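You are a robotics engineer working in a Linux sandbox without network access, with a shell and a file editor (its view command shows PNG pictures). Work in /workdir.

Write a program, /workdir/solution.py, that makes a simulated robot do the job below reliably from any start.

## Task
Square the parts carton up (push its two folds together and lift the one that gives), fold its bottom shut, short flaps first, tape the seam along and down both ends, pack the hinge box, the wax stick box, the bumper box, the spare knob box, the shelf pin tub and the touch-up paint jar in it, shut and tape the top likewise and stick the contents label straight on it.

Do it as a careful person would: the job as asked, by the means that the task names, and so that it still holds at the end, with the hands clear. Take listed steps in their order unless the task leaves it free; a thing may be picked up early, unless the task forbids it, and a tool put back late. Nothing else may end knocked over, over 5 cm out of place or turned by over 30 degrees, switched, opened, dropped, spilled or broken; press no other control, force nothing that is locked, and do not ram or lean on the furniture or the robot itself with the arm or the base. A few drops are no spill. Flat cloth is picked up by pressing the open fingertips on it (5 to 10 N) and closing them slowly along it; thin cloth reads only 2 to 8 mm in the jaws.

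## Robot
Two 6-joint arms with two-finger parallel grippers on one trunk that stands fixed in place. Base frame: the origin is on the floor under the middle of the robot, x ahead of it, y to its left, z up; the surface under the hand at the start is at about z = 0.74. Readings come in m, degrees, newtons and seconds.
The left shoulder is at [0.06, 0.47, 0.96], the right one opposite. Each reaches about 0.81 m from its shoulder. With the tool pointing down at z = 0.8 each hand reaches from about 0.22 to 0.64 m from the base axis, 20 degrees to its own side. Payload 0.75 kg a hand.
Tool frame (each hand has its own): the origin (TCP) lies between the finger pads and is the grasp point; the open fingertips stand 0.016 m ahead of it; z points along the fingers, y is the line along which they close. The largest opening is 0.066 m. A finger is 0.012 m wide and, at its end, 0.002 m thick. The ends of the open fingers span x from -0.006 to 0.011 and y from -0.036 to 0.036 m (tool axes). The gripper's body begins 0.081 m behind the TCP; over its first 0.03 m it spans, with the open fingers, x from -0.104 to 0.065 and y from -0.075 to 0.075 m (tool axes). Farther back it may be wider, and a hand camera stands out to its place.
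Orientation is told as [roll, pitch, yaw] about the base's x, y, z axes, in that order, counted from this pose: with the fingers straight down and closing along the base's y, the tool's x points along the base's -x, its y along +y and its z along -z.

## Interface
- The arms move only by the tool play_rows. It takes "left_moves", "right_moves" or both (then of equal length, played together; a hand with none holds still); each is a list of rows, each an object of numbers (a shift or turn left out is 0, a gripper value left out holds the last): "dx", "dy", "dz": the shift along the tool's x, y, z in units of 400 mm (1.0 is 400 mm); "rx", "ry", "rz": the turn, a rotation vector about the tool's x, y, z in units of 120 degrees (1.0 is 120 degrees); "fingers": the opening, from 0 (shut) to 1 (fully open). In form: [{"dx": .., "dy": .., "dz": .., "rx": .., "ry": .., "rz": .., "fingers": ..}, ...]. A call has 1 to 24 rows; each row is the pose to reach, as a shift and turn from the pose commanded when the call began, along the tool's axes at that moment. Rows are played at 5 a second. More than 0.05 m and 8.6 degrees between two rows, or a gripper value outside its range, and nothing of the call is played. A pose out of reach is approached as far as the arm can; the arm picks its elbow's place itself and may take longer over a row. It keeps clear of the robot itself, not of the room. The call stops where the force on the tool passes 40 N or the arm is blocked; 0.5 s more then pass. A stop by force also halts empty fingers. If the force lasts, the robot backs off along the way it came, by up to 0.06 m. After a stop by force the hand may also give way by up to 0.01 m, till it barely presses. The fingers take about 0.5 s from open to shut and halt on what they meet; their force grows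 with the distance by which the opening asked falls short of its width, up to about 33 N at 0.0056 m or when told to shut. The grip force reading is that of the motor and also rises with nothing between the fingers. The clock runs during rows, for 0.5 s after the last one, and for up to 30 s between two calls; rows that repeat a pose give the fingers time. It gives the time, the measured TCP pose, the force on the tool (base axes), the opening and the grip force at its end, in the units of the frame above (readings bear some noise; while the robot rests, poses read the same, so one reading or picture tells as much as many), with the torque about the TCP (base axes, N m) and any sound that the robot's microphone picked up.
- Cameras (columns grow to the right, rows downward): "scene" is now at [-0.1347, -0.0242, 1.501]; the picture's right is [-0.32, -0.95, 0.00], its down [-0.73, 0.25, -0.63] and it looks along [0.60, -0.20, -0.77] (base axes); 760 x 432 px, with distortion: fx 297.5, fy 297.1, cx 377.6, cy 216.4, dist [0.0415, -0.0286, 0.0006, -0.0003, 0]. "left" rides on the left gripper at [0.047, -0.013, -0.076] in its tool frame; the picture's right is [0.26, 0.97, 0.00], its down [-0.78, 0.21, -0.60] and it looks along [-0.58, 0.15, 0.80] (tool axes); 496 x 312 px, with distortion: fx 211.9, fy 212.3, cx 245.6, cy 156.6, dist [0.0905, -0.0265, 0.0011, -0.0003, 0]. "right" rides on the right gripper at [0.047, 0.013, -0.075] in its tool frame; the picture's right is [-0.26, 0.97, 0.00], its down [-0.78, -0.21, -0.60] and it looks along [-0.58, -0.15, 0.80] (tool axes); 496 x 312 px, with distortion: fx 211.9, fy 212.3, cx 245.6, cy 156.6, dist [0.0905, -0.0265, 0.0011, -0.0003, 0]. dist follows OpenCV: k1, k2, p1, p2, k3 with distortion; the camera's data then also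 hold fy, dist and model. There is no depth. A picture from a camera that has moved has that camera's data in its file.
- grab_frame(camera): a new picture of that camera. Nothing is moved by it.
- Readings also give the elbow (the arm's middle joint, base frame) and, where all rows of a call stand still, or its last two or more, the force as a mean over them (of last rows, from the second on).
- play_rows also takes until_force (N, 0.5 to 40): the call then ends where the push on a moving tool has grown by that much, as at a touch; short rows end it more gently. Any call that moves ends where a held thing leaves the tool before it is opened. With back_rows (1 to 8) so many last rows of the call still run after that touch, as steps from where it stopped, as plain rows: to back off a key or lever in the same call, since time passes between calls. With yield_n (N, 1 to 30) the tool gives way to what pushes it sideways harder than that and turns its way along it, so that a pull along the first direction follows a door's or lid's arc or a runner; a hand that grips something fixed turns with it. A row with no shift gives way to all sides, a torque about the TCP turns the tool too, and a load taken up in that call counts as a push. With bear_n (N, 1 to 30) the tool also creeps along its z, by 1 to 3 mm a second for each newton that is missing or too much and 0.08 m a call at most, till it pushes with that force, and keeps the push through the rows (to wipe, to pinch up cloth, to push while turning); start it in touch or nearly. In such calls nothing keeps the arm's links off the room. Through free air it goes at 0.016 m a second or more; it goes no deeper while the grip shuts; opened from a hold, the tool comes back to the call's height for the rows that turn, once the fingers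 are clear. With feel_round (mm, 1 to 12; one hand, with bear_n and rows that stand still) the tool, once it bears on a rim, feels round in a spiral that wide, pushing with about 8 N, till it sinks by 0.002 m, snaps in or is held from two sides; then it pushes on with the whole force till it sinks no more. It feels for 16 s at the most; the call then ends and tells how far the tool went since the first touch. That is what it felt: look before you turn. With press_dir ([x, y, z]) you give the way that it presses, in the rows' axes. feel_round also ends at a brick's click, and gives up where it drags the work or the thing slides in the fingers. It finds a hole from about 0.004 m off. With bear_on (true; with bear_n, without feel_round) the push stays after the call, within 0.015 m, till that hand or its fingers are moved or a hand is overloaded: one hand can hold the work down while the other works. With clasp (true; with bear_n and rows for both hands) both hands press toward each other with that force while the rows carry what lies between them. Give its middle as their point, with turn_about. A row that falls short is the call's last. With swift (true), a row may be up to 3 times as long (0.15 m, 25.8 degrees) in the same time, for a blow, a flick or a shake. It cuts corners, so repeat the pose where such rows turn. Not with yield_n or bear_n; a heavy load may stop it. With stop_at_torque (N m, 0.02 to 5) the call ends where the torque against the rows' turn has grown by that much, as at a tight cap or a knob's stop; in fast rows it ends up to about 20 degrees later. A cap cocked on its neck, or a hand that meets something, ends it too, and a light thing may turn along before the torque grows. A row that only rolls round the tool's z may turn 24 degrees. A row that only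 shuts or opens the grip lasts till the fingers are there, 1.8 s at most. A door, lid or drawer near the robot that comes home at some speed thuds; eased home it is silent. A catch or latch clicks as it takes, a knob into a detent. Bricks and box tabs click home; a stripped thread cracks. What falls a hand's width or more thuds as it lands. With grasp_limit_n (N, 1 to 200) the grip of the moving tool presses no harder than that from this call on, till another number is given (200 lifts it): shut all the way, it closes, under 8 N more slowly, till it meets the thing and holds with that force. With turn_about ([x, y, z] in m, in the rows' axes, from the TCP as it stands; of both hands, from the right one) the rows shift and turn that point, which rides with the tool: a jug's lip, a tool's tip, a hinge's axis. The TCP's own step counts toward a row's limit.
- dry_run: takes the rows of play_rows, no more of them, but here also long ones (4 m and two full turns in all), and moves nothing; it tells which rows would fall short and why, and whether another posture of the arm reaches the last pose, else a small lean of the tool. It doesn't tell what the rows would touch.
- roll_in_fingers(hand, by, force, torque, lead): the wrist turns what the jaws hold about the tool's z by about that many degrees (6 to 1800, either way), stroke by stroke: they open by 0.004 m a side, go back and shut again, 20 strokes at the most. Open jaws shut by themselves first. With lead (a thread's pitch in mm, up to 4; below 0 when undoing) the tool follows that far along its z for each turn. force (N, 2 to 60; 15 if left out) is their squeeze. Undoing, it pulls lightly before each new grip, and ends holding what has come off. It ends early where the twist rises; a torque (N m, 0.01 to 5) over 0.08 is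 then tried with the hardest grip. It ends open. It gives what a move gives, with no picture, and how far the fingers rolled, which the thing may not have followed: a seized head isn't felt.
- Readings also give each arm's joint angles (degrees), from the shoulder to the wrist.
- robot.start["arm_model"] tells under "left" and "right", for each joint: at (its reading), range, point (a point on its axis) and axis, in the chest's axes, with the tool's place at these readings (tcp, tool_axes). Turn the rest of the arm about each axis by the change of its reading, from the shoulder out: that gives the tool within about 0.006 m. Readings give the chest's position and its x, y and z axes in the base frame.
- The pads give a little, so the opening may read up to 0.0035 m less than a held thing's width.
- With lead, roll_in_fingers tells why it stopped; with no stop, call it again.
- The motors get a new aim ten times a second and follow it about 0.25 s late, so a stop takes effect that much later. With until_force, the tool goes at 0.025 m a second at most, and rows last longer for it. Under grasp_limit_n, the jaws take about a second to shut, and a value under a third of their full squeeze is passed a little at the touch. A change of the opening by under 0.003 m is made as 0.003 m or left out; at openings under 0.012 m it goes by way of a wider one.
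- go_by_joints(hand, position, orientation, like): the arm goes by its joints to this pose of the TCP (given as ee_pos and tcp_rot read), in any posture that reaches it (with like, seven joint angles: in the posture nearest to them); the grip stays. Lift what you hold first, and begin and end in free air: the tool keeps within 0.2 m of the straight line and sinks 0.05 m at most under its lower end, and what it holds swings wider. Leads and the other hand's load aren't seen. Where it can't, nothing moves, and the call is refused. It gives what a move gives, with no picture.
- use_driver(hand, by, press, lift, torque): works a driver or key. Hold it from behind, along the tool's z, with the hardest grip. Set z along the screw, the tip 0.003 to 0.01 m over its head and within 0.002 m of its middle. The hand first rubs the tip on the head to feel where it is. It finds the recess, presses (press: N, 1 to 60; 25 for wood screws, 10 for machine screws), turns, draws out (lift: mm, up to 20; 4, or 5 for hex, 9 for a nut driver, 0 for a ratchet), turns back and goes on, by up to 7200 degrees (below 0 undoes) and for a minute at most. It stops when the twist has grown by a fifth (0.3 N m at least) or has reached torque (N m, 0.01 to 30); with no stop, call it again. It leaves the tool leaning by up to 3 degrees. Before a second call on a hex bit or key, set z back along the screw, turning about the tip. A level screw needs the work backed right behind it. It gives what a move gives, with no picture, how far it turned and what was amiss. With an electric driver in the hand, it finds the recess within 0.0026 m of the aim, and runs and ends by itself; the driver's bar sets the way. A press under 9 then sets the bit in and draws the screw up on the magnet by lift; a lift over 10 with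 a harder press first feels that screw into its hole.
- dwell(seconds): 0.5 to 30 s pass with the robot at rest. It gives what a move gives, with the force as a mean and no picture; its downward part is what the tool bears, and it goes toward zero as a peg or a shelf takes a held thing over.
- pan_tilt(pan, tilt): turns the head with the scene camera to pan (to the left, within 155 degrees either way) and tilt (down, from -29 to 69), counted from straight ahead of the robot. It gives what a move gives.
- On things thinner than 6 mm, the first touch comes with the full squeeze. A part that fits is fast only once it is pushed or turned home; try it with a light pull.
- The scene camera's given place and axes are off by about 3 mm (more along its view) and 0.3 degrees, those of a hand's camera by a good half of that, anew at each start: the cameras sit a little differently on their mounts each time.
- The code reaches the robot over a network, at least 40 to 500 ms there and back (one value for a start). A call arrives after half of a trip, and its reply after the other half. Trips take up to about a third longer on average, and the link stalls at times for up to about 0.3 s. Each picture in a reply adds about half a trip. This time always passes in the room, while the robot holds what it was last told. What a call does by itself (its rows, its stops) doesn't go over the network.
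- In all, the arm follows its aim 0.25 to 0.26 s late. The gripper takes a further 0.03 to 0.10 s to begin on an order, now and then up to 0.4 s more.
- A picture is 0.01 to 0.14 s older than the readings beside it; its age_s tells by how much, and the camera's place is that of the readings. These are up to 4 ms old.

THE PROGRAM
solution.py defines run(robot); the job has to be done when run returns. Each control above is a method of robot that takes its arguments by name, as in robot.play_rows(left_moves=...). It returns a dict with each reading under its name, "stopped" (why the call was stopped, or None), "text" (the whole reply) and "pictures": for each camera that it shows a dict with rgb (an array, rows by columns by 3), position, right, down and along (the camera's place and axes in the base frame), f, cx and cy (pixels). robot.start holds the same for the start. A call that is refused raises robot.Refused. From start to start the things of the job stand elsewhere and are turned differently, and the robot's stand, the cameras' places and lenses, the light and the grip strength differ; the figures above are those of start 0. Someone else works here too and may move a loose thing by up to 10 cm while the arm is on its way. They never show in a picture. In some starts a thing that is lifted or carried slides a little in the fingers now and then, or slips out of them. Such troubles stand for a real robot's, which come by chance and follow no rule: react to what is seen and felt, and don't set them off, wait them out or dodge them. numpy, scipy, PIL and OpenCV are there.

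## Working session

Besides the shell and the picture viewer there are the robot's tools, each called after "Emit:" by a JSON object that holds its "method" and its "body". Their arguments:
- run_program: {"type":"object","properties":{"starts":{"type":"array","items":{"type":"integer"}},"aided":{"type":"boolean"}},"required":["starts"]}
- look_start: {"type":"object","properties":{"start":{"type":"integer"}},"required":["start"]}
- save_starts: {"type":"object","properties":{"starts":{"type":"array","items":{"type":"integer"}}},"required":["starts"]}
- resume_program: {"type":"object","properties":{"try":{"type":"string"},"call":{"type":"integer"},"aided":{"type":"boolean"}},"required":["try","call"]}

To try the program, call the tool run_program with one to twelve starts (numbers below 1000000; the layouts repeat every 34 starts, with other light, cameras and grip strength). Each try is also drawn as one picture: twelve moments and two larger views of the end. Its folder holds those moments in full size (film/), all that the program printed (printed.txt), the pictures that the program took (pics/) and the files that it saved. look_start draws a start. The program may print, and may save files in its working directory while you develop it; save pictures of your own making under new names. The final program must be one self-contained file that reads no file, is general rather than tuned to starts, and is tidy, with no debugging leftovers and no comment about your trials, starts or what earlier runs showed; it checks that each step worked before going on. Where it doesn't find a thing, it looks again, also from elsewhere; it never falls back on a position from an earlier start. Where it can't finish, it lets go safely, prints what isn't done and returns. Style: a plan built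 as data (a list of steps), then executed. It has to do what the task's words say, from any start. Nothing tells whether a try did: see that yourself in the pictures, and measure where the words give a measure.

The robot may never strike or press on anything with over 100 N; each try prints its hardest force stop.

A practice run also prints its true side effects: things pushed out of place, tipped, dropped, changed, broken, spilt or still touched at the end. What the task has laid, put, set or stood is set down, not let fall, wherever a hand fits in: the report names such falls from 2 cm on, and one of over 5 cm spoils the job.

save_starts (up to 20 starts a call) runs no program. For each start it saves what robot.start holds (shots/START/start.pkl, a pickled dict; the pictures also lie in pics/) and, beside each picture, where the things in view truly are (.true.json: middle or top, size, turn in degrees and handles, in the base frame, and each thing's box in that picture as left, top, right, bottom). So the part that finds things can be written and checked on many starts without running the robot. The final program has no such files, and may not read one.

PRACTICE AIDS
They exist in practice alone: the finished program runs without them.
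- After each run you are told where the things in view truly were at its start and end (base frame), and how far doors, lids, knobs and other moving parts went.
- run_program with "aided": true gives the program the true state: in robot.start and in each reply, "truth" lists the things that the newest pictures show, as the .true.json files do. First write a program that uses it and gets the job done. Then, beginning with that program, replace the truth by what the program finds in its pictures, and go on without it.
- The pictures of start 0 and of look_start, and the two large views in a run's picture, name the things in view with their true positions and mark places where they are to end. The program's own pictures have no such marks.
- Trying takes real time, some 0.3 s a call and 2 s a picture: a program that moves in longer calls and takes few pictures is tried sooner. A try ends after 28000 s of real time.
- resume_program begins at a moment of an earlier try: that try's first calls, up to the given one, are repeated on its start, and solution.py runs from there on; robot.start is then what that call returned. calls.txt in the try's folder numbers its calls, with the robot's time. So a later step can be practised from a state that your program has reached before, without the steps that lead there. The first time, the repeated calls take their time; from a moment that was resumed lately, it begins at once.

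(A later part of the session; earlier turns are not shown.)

```bash
cd /workdir; ls; wc -l src/*.py; cat hdr.py; cat solution.py
```

```text
ana1.py
ana2.py
ana3.py
ana4.py
cache
crop.py
hdr.py
lr.sh
mock.py
mont.py
pics
runs
sh.sh
shots
solution.py
src
start0
tools.py
   32 src/calib.py
  165 src/cam.py
   50 src/carton.py
  407 src/core.py
  124 src/dev.py
   72 src/steps0.py
   51 src/steps1.py
  173 src/world.py
 1074 total
for _f in ('core','world','cam','calib','carton','dev'): exec(compile(open(f'/workdir/src/{_f}.py').read(),_f,'exec'))
for _f in ('core','world','cam','calib','carton','dev'): exec(compile(open(f'/workdir/src/{_f}.py').read(),_f,'exec'))
exec(open('/workdir/src/steps0.py').read()); exec(open('/workdir/src/steps1.py').read())
def lab(g,tag=''):
    t=g.fresh.get('contents label'); f=g.fresh.get('label feeder'); print(g.n,tag,t and {k:v for k,v in t.items() if k not in('name','box')},f and f['centre'])
def run(robot):
    g,ex=resumed(robot); K=true_carton(g,(90,90)); h=L_
    g.view_from(R_,vec(.56,-.2,.98),vec(.53,0,.83))
    R=aim(-65,14,90)
    if R[:,0]@X>0: R=aim(-65,14,-90)
    P=tip(vec(.543,.018,.814),R)[0]
    g.make_ready(h,[(P-.06*R[:,2],R),(P,R)],.35); g.settle(h); g.look(h); g.go(h,P,step=.01); g.settle(h); show(g,h); lab(g); g.look(h); g.look(R_)
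    print(g.grip(h,0)); lab(g,'grip'); g.look(h); g.look(R_); keep(g)
    g.go(h,P+vec(-.01,0,.02),step=.005); lab(g,'up'); show(g,h); g.look(R_)
    g.go(h,P+vec(-.03,0,.06),step=.01); lab(g,'up'); show(g,h); g.look(R_)
    g.go(h,P+vec(-.06,.03,.15),step=.02); lab(g,'up'); show(g,h); g.look(R_); g.look(h); g.look('scene'); keep(g)
```

```bash
cd /workdir; cat src/core.py
```

```text
import cv2
import numpy as np
from scipy import ndimage
from scipy.optimize import least_squares, minimize
from scipy.spatial.distance import cdist
from scipy.spatial.transform import Rotation

# ---------------------------------------------------------------- geometry

X, Y, Z = np.eye(3)
TABLE = 0.74
DOWN = np.diag([-1.0, 1.0, -1.0])
HANDS = ("left", "right")
OTHER = {"left": "right", "right": "left"}
FULL_OPENING = 0.066


class Trouble(Exception):
    """A step could not be done."""


class OutOfReach(Trouble):
    """The arm cannot take that pose."""


def vec(*a):
    return np.array(a, float)


def unit(v):
    return np.asarray(v, float) / np.linalg.norm(v)


def rot(axis, degrees):
    return Rotation.from_rotvec(unit(axis) * np.radians(degrees)).as_matrix()


def turn_of(R):
    """Rotation vector of R, in degrees."""
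    return Rotation.from_matrix(R).as_rotvec(degrees=True)


def turned(vector):
    return Rotation.from_rotvec(vector, degrees=True).as_matrix()


def heading(degrees):
    return vec(np.cos(np.radians(degrees)), np.sin(np.radians(degrees)), 0)


def azimuth(v):
    return float(np.degrees(np.arctan2(v[1], v[0])))


def wrap(degrees, period=360.0):
    return (degrees + period / 2) % period - period / 2


def frame(z, y):
    """Tool axes with the fingers along z, closing along y."""
    z = unit(z)
    y = unit(y - np.dot(y, z) * z)
    return np.column_stack([np.cross(y, z), y, z])


def aim(az, down, roll=0.0):
    """Tool axes pointing toward azimuth az and down; at roll 0 the hand camera is underneath."""
    return rot(Z, az) @ rot(Y, 90 + down) @ rot(Z, roll)


def between(a, b, k):
    return a[0] + (b[0] - a[0]) * k, a[1] @ turned(turn_of(a[1].T @ b[1]) * k)


def steps_needed(a, b, step, turn):
    far = max(np.linalg.norm(b[0] - a[0]) / step, np.linalg.norm(turn_of(a[1].T @ b[1])) / turn)
    return max(1, int(np.ceil(far - 1e-6)))


# ---------------------------------------------------------------- arm kinematics

SHOULDER = {"left": vec(0.06, 0.47, 0.96), "right": vec(0.06, -0.47, 0.96)}
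ELBOW = vec(0.0595, 0.0, 0.3)
UPPER_ARM, ELBOW_LEAN = np.linalg.norm(ELBOW), np.arctan2(ELBOW[0], ELBOW[2])
FOREARM, WRIST_TO_TCP = 0.3, 0.1997
JOINT_RANGE = np.radians([[-175, 175], [-104, 70], [2, 178], [-175, 175], [-105, 126], [-175, 175]])
JOINT_SIGN = {"left": vec(-1, 1, 1, -1, 1, -1), "right": np.ones(6)}
JOINT_FRICTION = np.radians([0.17, 1.0, 0.5, 0.15, 0.23, 0.2])
JOINT_STIFFNESS = vec(170, 230, 200, 60, 110, 25)


def about_z(a):
    c, s = np.cos(a), np.sin(a)
    return np.array([[c, -s, 0], [s, c, 0], [0, 0, 1]])


def about_y(a):
    c, s = np.cos(a), np.sin(a)
    return np.array([[c, 0, s], [0, 1, 0], [-s, 0, c]])


def chain(hand, q):
    """Point and axis of each joint, and the tool pose."""
    R0 = about_z(q[0])
    R1 = R0 @ about_y(q[1])
    R2 = R1 @ about_y(q[2])
    R3 = R2 @ about_z(q[3])
    R = R3 @ about_y(q[4]) @ about_z(q[5])
    shoulder = SHOULDER[hand]
    elbow = shoulder + R1 @ ELBOW
    wrist = elbow + FOREARM * R2[:, 2]
    points = np.array([shoulder, shoulder, elbow, wrist, wrist, wrist])
    axes = np.array([Z, R0[:, 1], R0[:, 1], R2[:, 2], R3[:, 1], R[:, 2]])
    return points, axes, (wrist + WRIST_TO_TCP * R[:, 2], R)


def fk(hand, q):
    return chain(hand, q)[2]


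def ik(hand, p, R, near=None):
    """Joint angles for a tool pose, in the wrist posture nearest to `near`."""
    w = p - WRIST_TO_TCP * R[:, 2] - SHOULDER[hand]
    cosine = (w @ w - UPPER_ARM ** 2 - FOREARM ** 2) / (2 * UPPER_ARM * FOREARM)
    if abs(cosine) > 1:
        raise OutOfReach(f"the {hand} arm does not reach {np.round(p, 3)}")
    bend = np.arccos(cosine)
    q0 = np.arctan2(w[1], w[0])
    q1 = (np.arctan2(np.hypot(w[0], w[1]), w[2]) - ELBOW_LEAN
          - np.arctan2(FOREARM * np.sin(bend), UPPER_ARM + FOREARM * cosine))
    q2 = bend + ELBOW_LEAN
    W = (about_z(q0) @ about_y(q1 + q2)).T @ R
    q3, q4, q5 = np.arctan2(W[1, 2], W[0, 2]), np.arccos(np.clip(W[2, 2], -1, 1)), np.arctan2(W[2, 1], -W[2, 0])
    q = vec(q0, q1, q2, q3, q4, q5)
    if near is None:
        return q
    return min((q, other_wrist(q)), key=lambda s: np.abs(s - near).sum())


def other_wrist(q):
    """The second wrist posture that gives the same tool pose."""
    return vec(*q[:3], q[3] - np.copysign(np.pi, q[3]), -q[4], q[5] - np.copysign(np.pi, q[5]))


def densify(poses, step=0.03, turn=6.5):
    out = [poses[0]]
    for a, b in zip(poses, poses[1:]):
        n = steps_needed(a, b, step, turn)
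        out += [between(a, b, (i + 1) / n) for i in range(n)]
    return out


def joints_along(hand, poses, q):
    path = []
    for p, R in poses:
        before, q = q, ik(hand, p, R, near=q)
        if np.abs(q - before).max() > 0.9 or np.any(q < JOINT_RANGE[:, 0]) or np.any(q > JOINT_RANGE[:, 1]):
            raise OutOfReach(f"the {hand} arm's joints cannot follow to {np.round(p, 3)}")
        path.append(q)
    return path


def postures_for(hand, poses):
    """The joint paths that follow all the poses, as (margin, path), best first."""
    poses, found = densify([pose[:2] for pose in poses]), []
    first = ik(hand, *poses[0])
    for q in (first, other_wrist(first)):
        try:
            path = joints_along(hand, poses, q)
            found.append((min(map(joint_margin, path)), path))
        except OutOfReach:
            pass
    if not found:
        raise OutOfReach(f"the {hand} arm cannot follow the way from {np.round(poses[0][0], 3)}")
    return sorted(found, key=lambda f: -f[0])


def joint_margin(q):
    """Degrees left to the nearest joint limit, full stretch or straight wrist."""
    left = min((q - JOINT_RANGE[:, 0]).min(), (JOINT_RANGE[:, 1] - q).min(), q[2] - ELBOW_LEAN - 0.12, abs(q[4]) - 0.1)
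    return float(np.degrees(left))


def joint_torques(hand, q, force, at):
    points, axes, _ = chain(hand, q)
    return np.cross(axes, at - points) @ force


def sag(hand, q, load):
    """How far the soft joints give under the arm's own weight and a load (newtons, place in the tool frame)."""
    points, axes, (p, R) = chain(hand, q)
    own = (joint_torques(hand, q, -5.5 * Z, points[2]) * [0, 1, 0, 0, 0, 0]
           + joint_torques(hand, q, -6.9 * Z, (points[2] + points[3]) / 2) * [0, 1, 1, 0, 0, 0]
           + joint_torques(hand, q, -8.8 * Z, points[3] + 0.08 * R[:, 2]))
    give = np.radians(own * [0, 0.2, 0.17, 0, 0, 0] + [0, -0.72, -0.58, 0, 0, 0])
    return give + joint_torques(hand, q, -load[0] * Z, p + R @ load[1]) / JOINT_STIFFNESS


# ---------------------------------------------------------------- motion

NO_LOAD = (0.0, np.zeros(3))


def halted(reply):
    return bool(reply["stopped"]) or "now the measured one" in reply["text"]


class Arm:
    """One arm's state. Poses are true ones: the readings corrected by the calibrated joint offsets."""

    def __init__(self, hand, reply):
        self.hand = hand
        self.offset = np.zeros(6)
        self.load = NO_LOAD
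        self.point = np.zeros(3)
        self.read(reply)
        self.resync()

    def read(self, reply):
        hand = self.hand
        angles = np.radians(np.delete(reply[hand + "_joint angles"], 2))
        self.angles = angles * JOINT_SIGN[hand]
        self.reading = (np.array(reply[hand + "_ee_pos"], float),
                        Rotation.from_euler("xyz", reply[hand + "_tcp_rot"], degrees=True).as_matrix() @ DOWN)
        self.opening = reply[hand + "_opening"]
        self.force = np.array(reply[hand + "_contact_force"], float)

    def resync(self):
        """Take the measured pose as the commanded one, as the robot does after a stop."""
        self.sent = self.reading
        self.goal = self.q
        self.trim = np.zeros(6)
        self.push = np.zeros(3)

    def corrected(self, offset):
        (p0, R0), (p1, R1) = fk(self.hand, self.angles), fk(self.hand, self.angles + offset)
        return self.reading[0] + p1 - p0, R1 @ R0.T @ self.reading[1]

    @property
    def pose(self):
        return self.corrected(self.offset)

    @property
    def q(self):
        rough = self.angles + self.offset
        try:
            fine = ik(self.hand, *self.pose, near=rough)
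        except OutOfReach:
            return rough
        return fine if np.abs(fine - rough).max() < 0.006 else rough

    @property
    def target(self):
        return fk(self.hand, self.goal)

    def command(self, q, lead, push):
        """The pose to send so that the soft joints come to q while the tool pushes; lead overcomes their friction."""
        c = q - self.offset - sag(self.hand, q, self.load) + self.trim + lead * JOINT_FRICTION
        p, R = fk(self.hand, q)
        c += joint_torques(self.hand, q, push, p + R @ self.point) / JOINT_STIFFNESS
        c[2] = max(c[2], ELBOW_LEAN + 0.08)
        return fk(self.hand, np.clip(c, JOINT_RANGE[:, 0] + 0.01, JOINT_RANGE[:, 1] - 0.01))

    def commands(self, path, start, pushes):
        lead, out = np.zeros(6), []
        for before, q, push in zip([start] + path, path, pushes):
            lead = np.clip(lead + (q - before) / np.radians(0.12), -1, 1)
            out.append(self.command(q, lead, push))
        return out + [out[-1], self.command(path[-1], np.zeros(6), pushes[-1])]


class Rig:
    """Moves both arms and takes pictures."""

    def __init__(self, robot):
        self.robot = robot
        self.arm = {hand: Arm(hand, robot.start) for hand in HANDS}
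        self.reply = robot.start
        self.camera_fix = {name: np.zeros(6) for name in ("scene",) + HANDS}

    def call(self, name, **arguments):
        reply = getattr(self.robot, name)(**arguments)
        if "left_ee_pos" in reply:
            self.reply = reply
            for arm in self.arm.values():
                arm.read(reply)
        return reply

    def pose(self, hand):
        return self.arm[hand].pose

    def target(self, hand):
        return self.arm[hand].target

    def send(self, poses, fingers, **options):
        """Play commanded poses (hand: list); False if the robot stopped or fell short."""
        rows = {hand: [] for hand in poses}
        for k in range(len(next(iter(poses.values())))):
            last = {hand: rows[hand][-1] if k else self.arm[hand].sent for hand in poses}
            n = max(steps_needed(last[hand], poses[hand][k], 0.048, 8.3) for hand in poses)
            for hand in poses:
                rows[hand] += [between(last[hand], poses[hand][k], (i + 1) / n) for i in range(n)]
        for first in range(0, len(next(iter(rows.values()))), 24):
            moves = {}
            for hand in rows:
                p0, R0 = self.arm[hand].sent
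                moves[hand + "_moves"] = [
                    dict(zip(("dx", "dy", "dz", "rx", "ry", "rz"),
                             np.r_[R0.T @ (p - p0) / 0.4, turn_of(R0.T @ R) / 120].tolist()),
                         **({} if fingers.get(hand) is None else {"fingers": float(fingers[hand])}))
                    for p, R in rows[hand][first:first + 24]]
            reply = self.call("play_rows", **moves, **options)
            for hand in rows:
                if halted(reply):
                    self.arm[hand].resync()
                else:
                    self.arm[hand].sent = rows[hand][first:first + 24][-1]
            if halted(reply):
                return False
        return True

    def follow(self, paths, fingers=None, start=None, pushes=None, **options):
        """Follow joint paths (hand: list of joint vectors) of equal length."""
        poses = {}
        for hand, path in paths.items():
            arm = self.arm[hand]
            push = pushes[hand] if pushes else [np.zeros(3)] * len(path)
            poses[hand] = arm.commands(path, (start or {}).get(hand, arm.goal), push)
            arm.goal, arm.push = path[-1], push[-1]
        return self.send(poses, fingers or {}, **options)

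    def trace(self, ways, step=0.03, turn=6.5, fingers=None, **options):
        """Move straight through waypoints, both hands in step. A waypoint is a pose, with or without a force to exert."""
        dense, pushes = {hand: [] for hand in ways}, {hand: [] for hand in ways}
        last = {hand: (*self.target(hand), self.arm[hand].push) for hand in ways}
        for k in range(len(next(iter(ways.values())))):
            new = {hand: (*ways[hand][k], np.zeros(3))[:3] for hand in ways}
            n = max(max(steps_needed(last[hand], new[hand], step, turn), int(np.linalg.norm(new[hand][2] - last[hand][2]) / 5))
                    for hand in ways)
            for hand in ways:
                dense[hand] += [between(last[hand], new[hand], (i + 1) / n) for i in range(n)]
                pushes[hand] += list(np.linspace(last[hand][2], new[hand][2], n + 1)[1:])
            last = new
        paths = {hand: joints_along(hand, dense[hand], self.arm[hand].goal) for hand in ways}
        return self.follow(paths, fingers, pushes=pushes, **options)

    def go(self, hand, p=None, R=None, fingers=None, **options):
        now = self.target(hand)
        pose = (now[0] if p is None else np.asarray(p, float), now[1] if R is None else R)
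        return self.trace({hand: [pose]}, fingers={hand: fingers}, **options)

    def shift(self, hand, by, **options):
        return self.go(hand, self.target(hand)[0] + by, **options)

    def swing_path(self, hand, q, least=1):
        q0 = self.arm[hand].goal
        n = max(least, int(np.degrees(np.abs(q - q0).max()) / 9) + 1)
        while True:
            path = [q0 + (q - q0) * k / n for k in range(n + 1)]
            poses = [fk(hand, s) for s in path]
            if all(steps_needed(a, b, 0.036, 7.0) == 1 for a, b in zip(poses, poses[1:])):
                return path[1:]
            n += 1 + n // 8

    def swing(self, poses, fingers=None, **options):
        """Move by the joints to poses (hand: pose)."""
        goals = {hand: ik(hand, *pose) for hand, pose in poses.items()}
        n = max(len(self.swing_path(hand, q)) for hand, q in goals.items())
        paths = {hand: self.swing_path(hand, q, n) for hand, q in goals.items()}
        n = max(map(len, paths.values()))
        return self.follow({hand: path + path[-1:] * (n - len(path)) for hand, path in paths.items()}, fingers, **options)

    def by_joints(self, hand, q):
        """Go straight by the joints, also through a straight wrist."""
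        arm = self.arm[hand]
        p, R = arm.command(q, np.zeros(6), np.zeros(3))
        like = np.insert(np.degrees(q - arm.offset) * JOINT_SIGN[hand], 2, 0.0)
        reply = self.call("go_by_joints", hand=hand, position=p.tolist(), like=like.tolist(),
                          orientation=Rotation.from_matrix(R @ DOWN.T).as_euler("xyz", degrees=True).tolist())
        arm.sent, arm.goal = (p, R), q
        if halted(reply):
            arm.resync()
        return not halted(reply)

    def settle(self, hand, within=0.002, tries=3):
        """In free air: work off what is left between the target and the measured pose."""
        arm = self.arm[hand]
        for attempt in range(tries):
            (p, R), (p1, R1) = arm.pose, arm.target
            if np.linalg.norm(p1 - p) < within and np.linalg.norm(turn_of(R1 @ R.T)) < 0.7:
                break
            q = arm.q
            arm.trim = np.clip(arm.trim + (0.8 if attempt else 0.6) * (arm.goal - q), -0.05, 0.05)
            if not self.follow({hand: [arm.goal]}, start={hand: q}):
                break

    def grip(self, hand, opening, rows=4, **options):
        """Set the fingers (0 shut, 1 open) and return their opening in metres."""
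        self.send({hand: [self.arm[hand].sent] * rows}, {hand: opening}, **options)
        return self.arm[hand].opening

    def look(self, camera):
        view = View(self.call("grab_frame", camera=camera)["pictures"][camera])
        if camera in HANDS:
            view.carry(self.arm[camera].reading, self.pose(camera))
        view.p, view.R = view.adjusted(self.camera_fix[camera])
        return view
```

```bash
cd /workdir; cat src/world.py src/carton.py
```

```text
# ---------------------------------------------------------------- what the arms must keep clear of

def block(centre, size, R=np.eye(3)):
    return np.asarray(centre, float), R, np.asarray(size, float) / 2


def distances(points, blocks):
    """Distance from each point to the nearest of the blocks."""
    centre, R, half = (np.array(part) for part in zip(*blocks))
    beyond = np.abs(np.einsum("pbi,bij->pbj", points[:, None] - centre, R)) - half
    return (np.linalg.norm(np.maximum(beyond, 0), axis=2) + np.minimum(beyond.max(2), 0)).min(1)


def gripper_balls(hand, opening):
    """The gripper as balls (x, y, z, radius) in the tool frame; the first four are its fingertips."""
    finger = [(0.002, 0.0, 0.011, 0.004), (0.002, 0.0, 0.0, 0.006), (0.001, 0.002, -0.015, 0.008), (0.0, 0.004, -0.032, 0.011),
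              (-0.006, 0.008, -0.05, 0.013), (0.006, 0.008, -0.05, 0.013), (-0.012, 0.01, -0.068, 0.014), (0.012, 0.01, -0.068, 0.014)]
    balls = [(x, side * (opening / 2 + y), z, r) for x, y, z, r in finger for side in (1, -1)]
    balls += [(x, y, z, 0.008) for x in (-0.025, 0.0, 0.025) for y in np.linspace(-0.067, 0.067, 8) for z in (-0.089, -0.105)]
    balls += [(0.047, -0.013 if hand == "left" else 0.013, -0.088, 0.018), (-0.08, 0.0, -0.105, 0.027), (-0.05, 0.0, -0.13, 0.018),
              (0.0, 0.0, -0.135, 0.036), (0.0, 0.0, -0.17, 0.036)]
    return np.array(balls)


def arm_balls(hand, q, opening, held=None):
    """Centres and radii of balls that fill the arm and what it holds (balls in the tool frame)."""
    points, _, (p, R) = chain(hand, q)
    tool = gripper_balls(hand, opening) if held is None else np.vstack([gripper_balls(hand, opening), held])
    fore = points[3] + np.linspace(0, 1, 8)[:, None] * (points[2] - points[3])
    upper = points[2] + np.linspace(0.2, 0.8, 4)[:, None] * (points[1] - points[2])
    return (np.vstack([p + tool[:, :3] @ R.T, fore, upper]),
            np.r_[tool[:, 3], 0.036, 0.036, 0.036, 0.034, 0.034, 0.04, 0.05, 0.055, [0.045] * 4])


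def gap_between(a, b):
    return float((cdist(a[0], b[0]) - a[1][:, None] - b[1]).min())


CAMERA_PLACE = {"left": vec(0.047, -0.013, -0.076), "right": vec(0.047, 0.013, -0.076)}
CAMERA_AXIS = {"left": vec(-0.5, 0.14, 0.85), "right": vec(-0.5, -0.14, 0.85)}
ROBOT_BLOCKS = [block((-0.12, 0, 0.72), (0.6, 1.2, 0.2)), block((-0.17, 0, 1.25), (0.14, 0.14, 0.9)),
                block((0.04, 0.47, 0.85), (0.2, 0.18, 0.1)), block((0.04, -0.47, 0.85), (0.2, 0.18, 0.1))]


def shortest_way(start, goal, free, rng, tries=400):
    """Joint vectors from start to goal such that free(a, b) holds for each leg."""
    if free(start, goal):
        return [start, goal]
    reached = [[(start, None)], [(goal, None)]]
    for attempt in range(tries):
        mine, theirs = reached[attempt % 2], reached[1 - attempt % 2]
        parent = mine[rng.integers(len(mine)) if rng.random() < 0.6 else 0]
        q = parent[0] + rng.random() * 0.5 * (theirs[0][0] - parent[0]) + rng.normal(0, 1, 6) * [0.25, 0.25, 0.3, 0.4, 0.4, 0.5]
        q[1] -= 0.15
        if joint_margin(q) < 5 or not free(parent[0], q):
            continue
        mine.append((q, parent))
        for other in sorted(theirs, key=lambda node: np.abs(node[0] - q).sum())[:3]:
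            if free(q, other[0]):
                halves = []
                for node in (mine[-1], other):
                    halves.append([])
                    while node is not None:
                        halves[-1].append(node[0])
                        node = node[1]
                way = (halves[0][::-1] + halves[1])[::1 if attempt % 2 == 0 else -1]
                k = 0
                while k < len(way) - 2:
                    if free(way[k], way[k + 2]):
                        del way[k + 1]
                    else:
                        k += 1
                return way
    raise OutOfReach("no free way for the arm")


class Planner(Rig):
    """A rig that knows what stands around it."""

    def __init__(self, robot):
        super().__init__(robot)
        self.things = {"robot": ROBOT_BLOCKS, "bench": [block((0.8, 0, TABLE - 0.05), (1.2, 3.0, 0.1))]}
        self.held = {hand: None for hand in HANDS}
        self.rng = np.random.default_rng(0)

    def balls(self, hand, q=None, opening=None):
        arm = self.arm[hand]
        return arm_balls(hand, arm.goal if q is None else q, arm.opening if opening is None else opening, self.held[hand])

    def blocks(self, skip=()):
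        return [b for name, group in self.things.items() if name not in skip for b in group]

    def room(self, hand, q, opening=None, skip=(), tips=True, other=True):
        """The least distance from the arm at q to the things and to the other arm."""
        centres, radii = self.balls(hand, q, opening)
        first = 0 if tips else 8
        least = float((distances(centres[first:], self.blocks(skip)) - radii[first:]).min())
        if other:
            least = min(least, gap_between((centres, radii), self.balls(OTHER[hand])) - 0.005)
        return least

    def transfer(self, hand, q, fingers=None):
        """Bring the arm to joint angles q through free air."""
        arm = self.arm[hand]
        if fingers is not None and abs(fingers * FULL_OPENING - arm.opening) > 0.003 and fingers * FULL_OPENING < arm.opening:
            self.grip(hand, fingers, 2)
        opening = arm.opening if fingers is None else fingers * FULL_OPENING
        for attempt in range(3):
            start = arm.goal
            ends = [(self.balls(hand, s)[0], min(self.room(hand, s, opening), 0.03) - 0.003) for s in (start, q)]

            def free(a, b):
                n = int(np.abs(self.balls(hand, a)[0] - self.balls(hand, b)[0]).max() / 0.015 + np.abs(a - b).max() / 0.2) + 2
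                for k in sorted(range(1, n + 1), key=lambda k: -(k & -k)):
                    s = a + (b - a) * k / n
                    centres = self.balls(hand, s)[0]
                    wanted = min([0.03] + [room + 0.15 * np.abs(centres - end).max() for end, room in ends])
                    if self.room(hand, s, opening) < wanted:
                        return False
                return True

            way = shortest_way(start, q, free, self.rng)
            if all(self.leg(hand, b, fingers) for b in way[1:]):
                return
        raise Trouble(f"the {hand} arm is blocked on its way")

    def leg(self, hand, q, fingers):
        """Go straight by the joints; where the wrist is nearly straight, rows cannot tell the joints' way."""
        path = self.swing_path(hand, q)
        bent = [abs(s[4]) > 0.25 for s in [self.arm[hand].goal] + path]
        first = 0
        while first < len(path):
            last = first + 1
            if bent[first] and bent[last]:
                while last < len(path) and bent[last + 1]:
                    last += 1
                went = self.follow({hand: path[first:last]}, {hand: fingers})
            else:
                while last < len(path) and not bent[last] and (last < first + 6 or abs(path[last - 1][4]) < 0.12):
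                    last += 1
                went = self.by_joints(hand, path[last - 1])
            if not went:
                return False
            first = last
        if fingers is not None and abs(fingers * FULL_OPENING - self.arm[hand].opening) > 0.004:
            self.grip(hand, fingers, 2)
        return True

    def make_ready(self, hand, poses, fingers=None):
        """Go to the first of the poses, in the wrist posture that can follow them all."""
        now = self.arm[hand].goal
        _, path = max(postures_for(hand, poses), key=lambda f: min(f[0], 12) - np.abs(f[1][0] - now).sum())
        self.transfer(hand, path[0], fingers)

    def view_from(self, hand, eye, point):
        """Take a picture of a point with a hand's camera from about the place `eye`."""
        now, options = self.arm[hand].goal, []
        along = unit(point - eye)
        for spin in range(0, 360, 20):
            R = rot(along, spin) @ frame(along, np.cross(Z + 0.01 * X, along)) @ frame(CAMERA_AXIS[hand], Y).T
            try:
                first = ik(hand, eye - R @ CAMERA_PLACE[hand], R)
            except OutOfReach:
                continue
            options += [(np.abs(q - now).sum(), q) for q in (first, other_wrist(first))
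                        if joint_margin(q) > 8 and self.room(hand, q, FULL_OPENING) > 0.025]
        if not options:
            raise OutOfReach(f"the {hand} camera cannot look from {np.round(eye, 2)}")
        self.transfer(hand, min(options, key=lambda option: option[0])[1], 1)
        self.call("dwell", seconds=0.5)
        return self.look(hand)


# ---------------------------------------------------------------- the carton

LENGTH, WIDTH, HEIGHT, BOARD = 0.24, 0.17, 0.101, 0.004
LONG_FLAP, SHORT_FLAP = 0.085, 0.082


def tip(p, R):
    """The tool pose that puts the fingertips at p."""
    return p - 0.016 * R[:, 2], R


class Carton:
    """The carton standing upright: the middle of its upper rim, its long direction and its upper flaps' angles."""

    def __init__(self, middle, along, flaps=(0, 0), shear=0.0):
        self.middle, self.along = np.array(middle, float), unit(vec(*along[:2], 0))
        self.across = np.cross(Z, self.along)
        self.short, self.long = flaps
        self.shear = shear

    def at(self, along, across, up=0.0):
        return self.middle + (along + across * np.tan(np.radians(self.shear))) * self.along + across * self.across + up * Z

    def hinge(self, kind, side):
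        """Middle of an upper flap's crease, and the way in which that flap folds."""
        if kind == "short":
            return self.at(side * (LENGTH / 2 + 0.001), 0, -BOARD), -side * rot(Z, -self.shear) @ self.along
        return self.at(0, side * (WIDTH / 2 + 0.001)), -side * self.across

    def blocks(self, kinds=("short", "long")):
        R = np.column_stack([self.along, self.across, Z])
        depth = self.middle[2] - TABLE
        out = []
        for kind, span, reach, angle in (("short", WIDTH, SHORT_FLAP, self.short), ("long", LENGTH, LONG_FLAP, self.long)):
            for side in (1, -1):
                hinge, inward = self.hinge(kind, side)
                edge = np.cross(Z, inward)
                out.append(block(vec(*hinge[:2], (TABLE + hinge[2]) / 2), (BOARD, span, hinge[2] - TABLE), np.column_stack([inward, edge, Z])))
                if kind in kinds:
                    R = rot(edge, angle) @ np.column_stack([inward, edge, Z])
                    out.append(block(hinge + reach / 2 * R[:, 2], (BOARD, span - 0.005, reach), R))
        return out


def on_flap(hinge, inward, angle, radius, off=0.0):
    """The point at radius from a flap's crease, off its outer face, when it is folded by angle."""
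    c, s = np.cos(np.radians(angle)), np.sin(np.radians(angle))
    return hinge + radius * (c * Z + s * inward) + off * (s * Z - c * inward)
```

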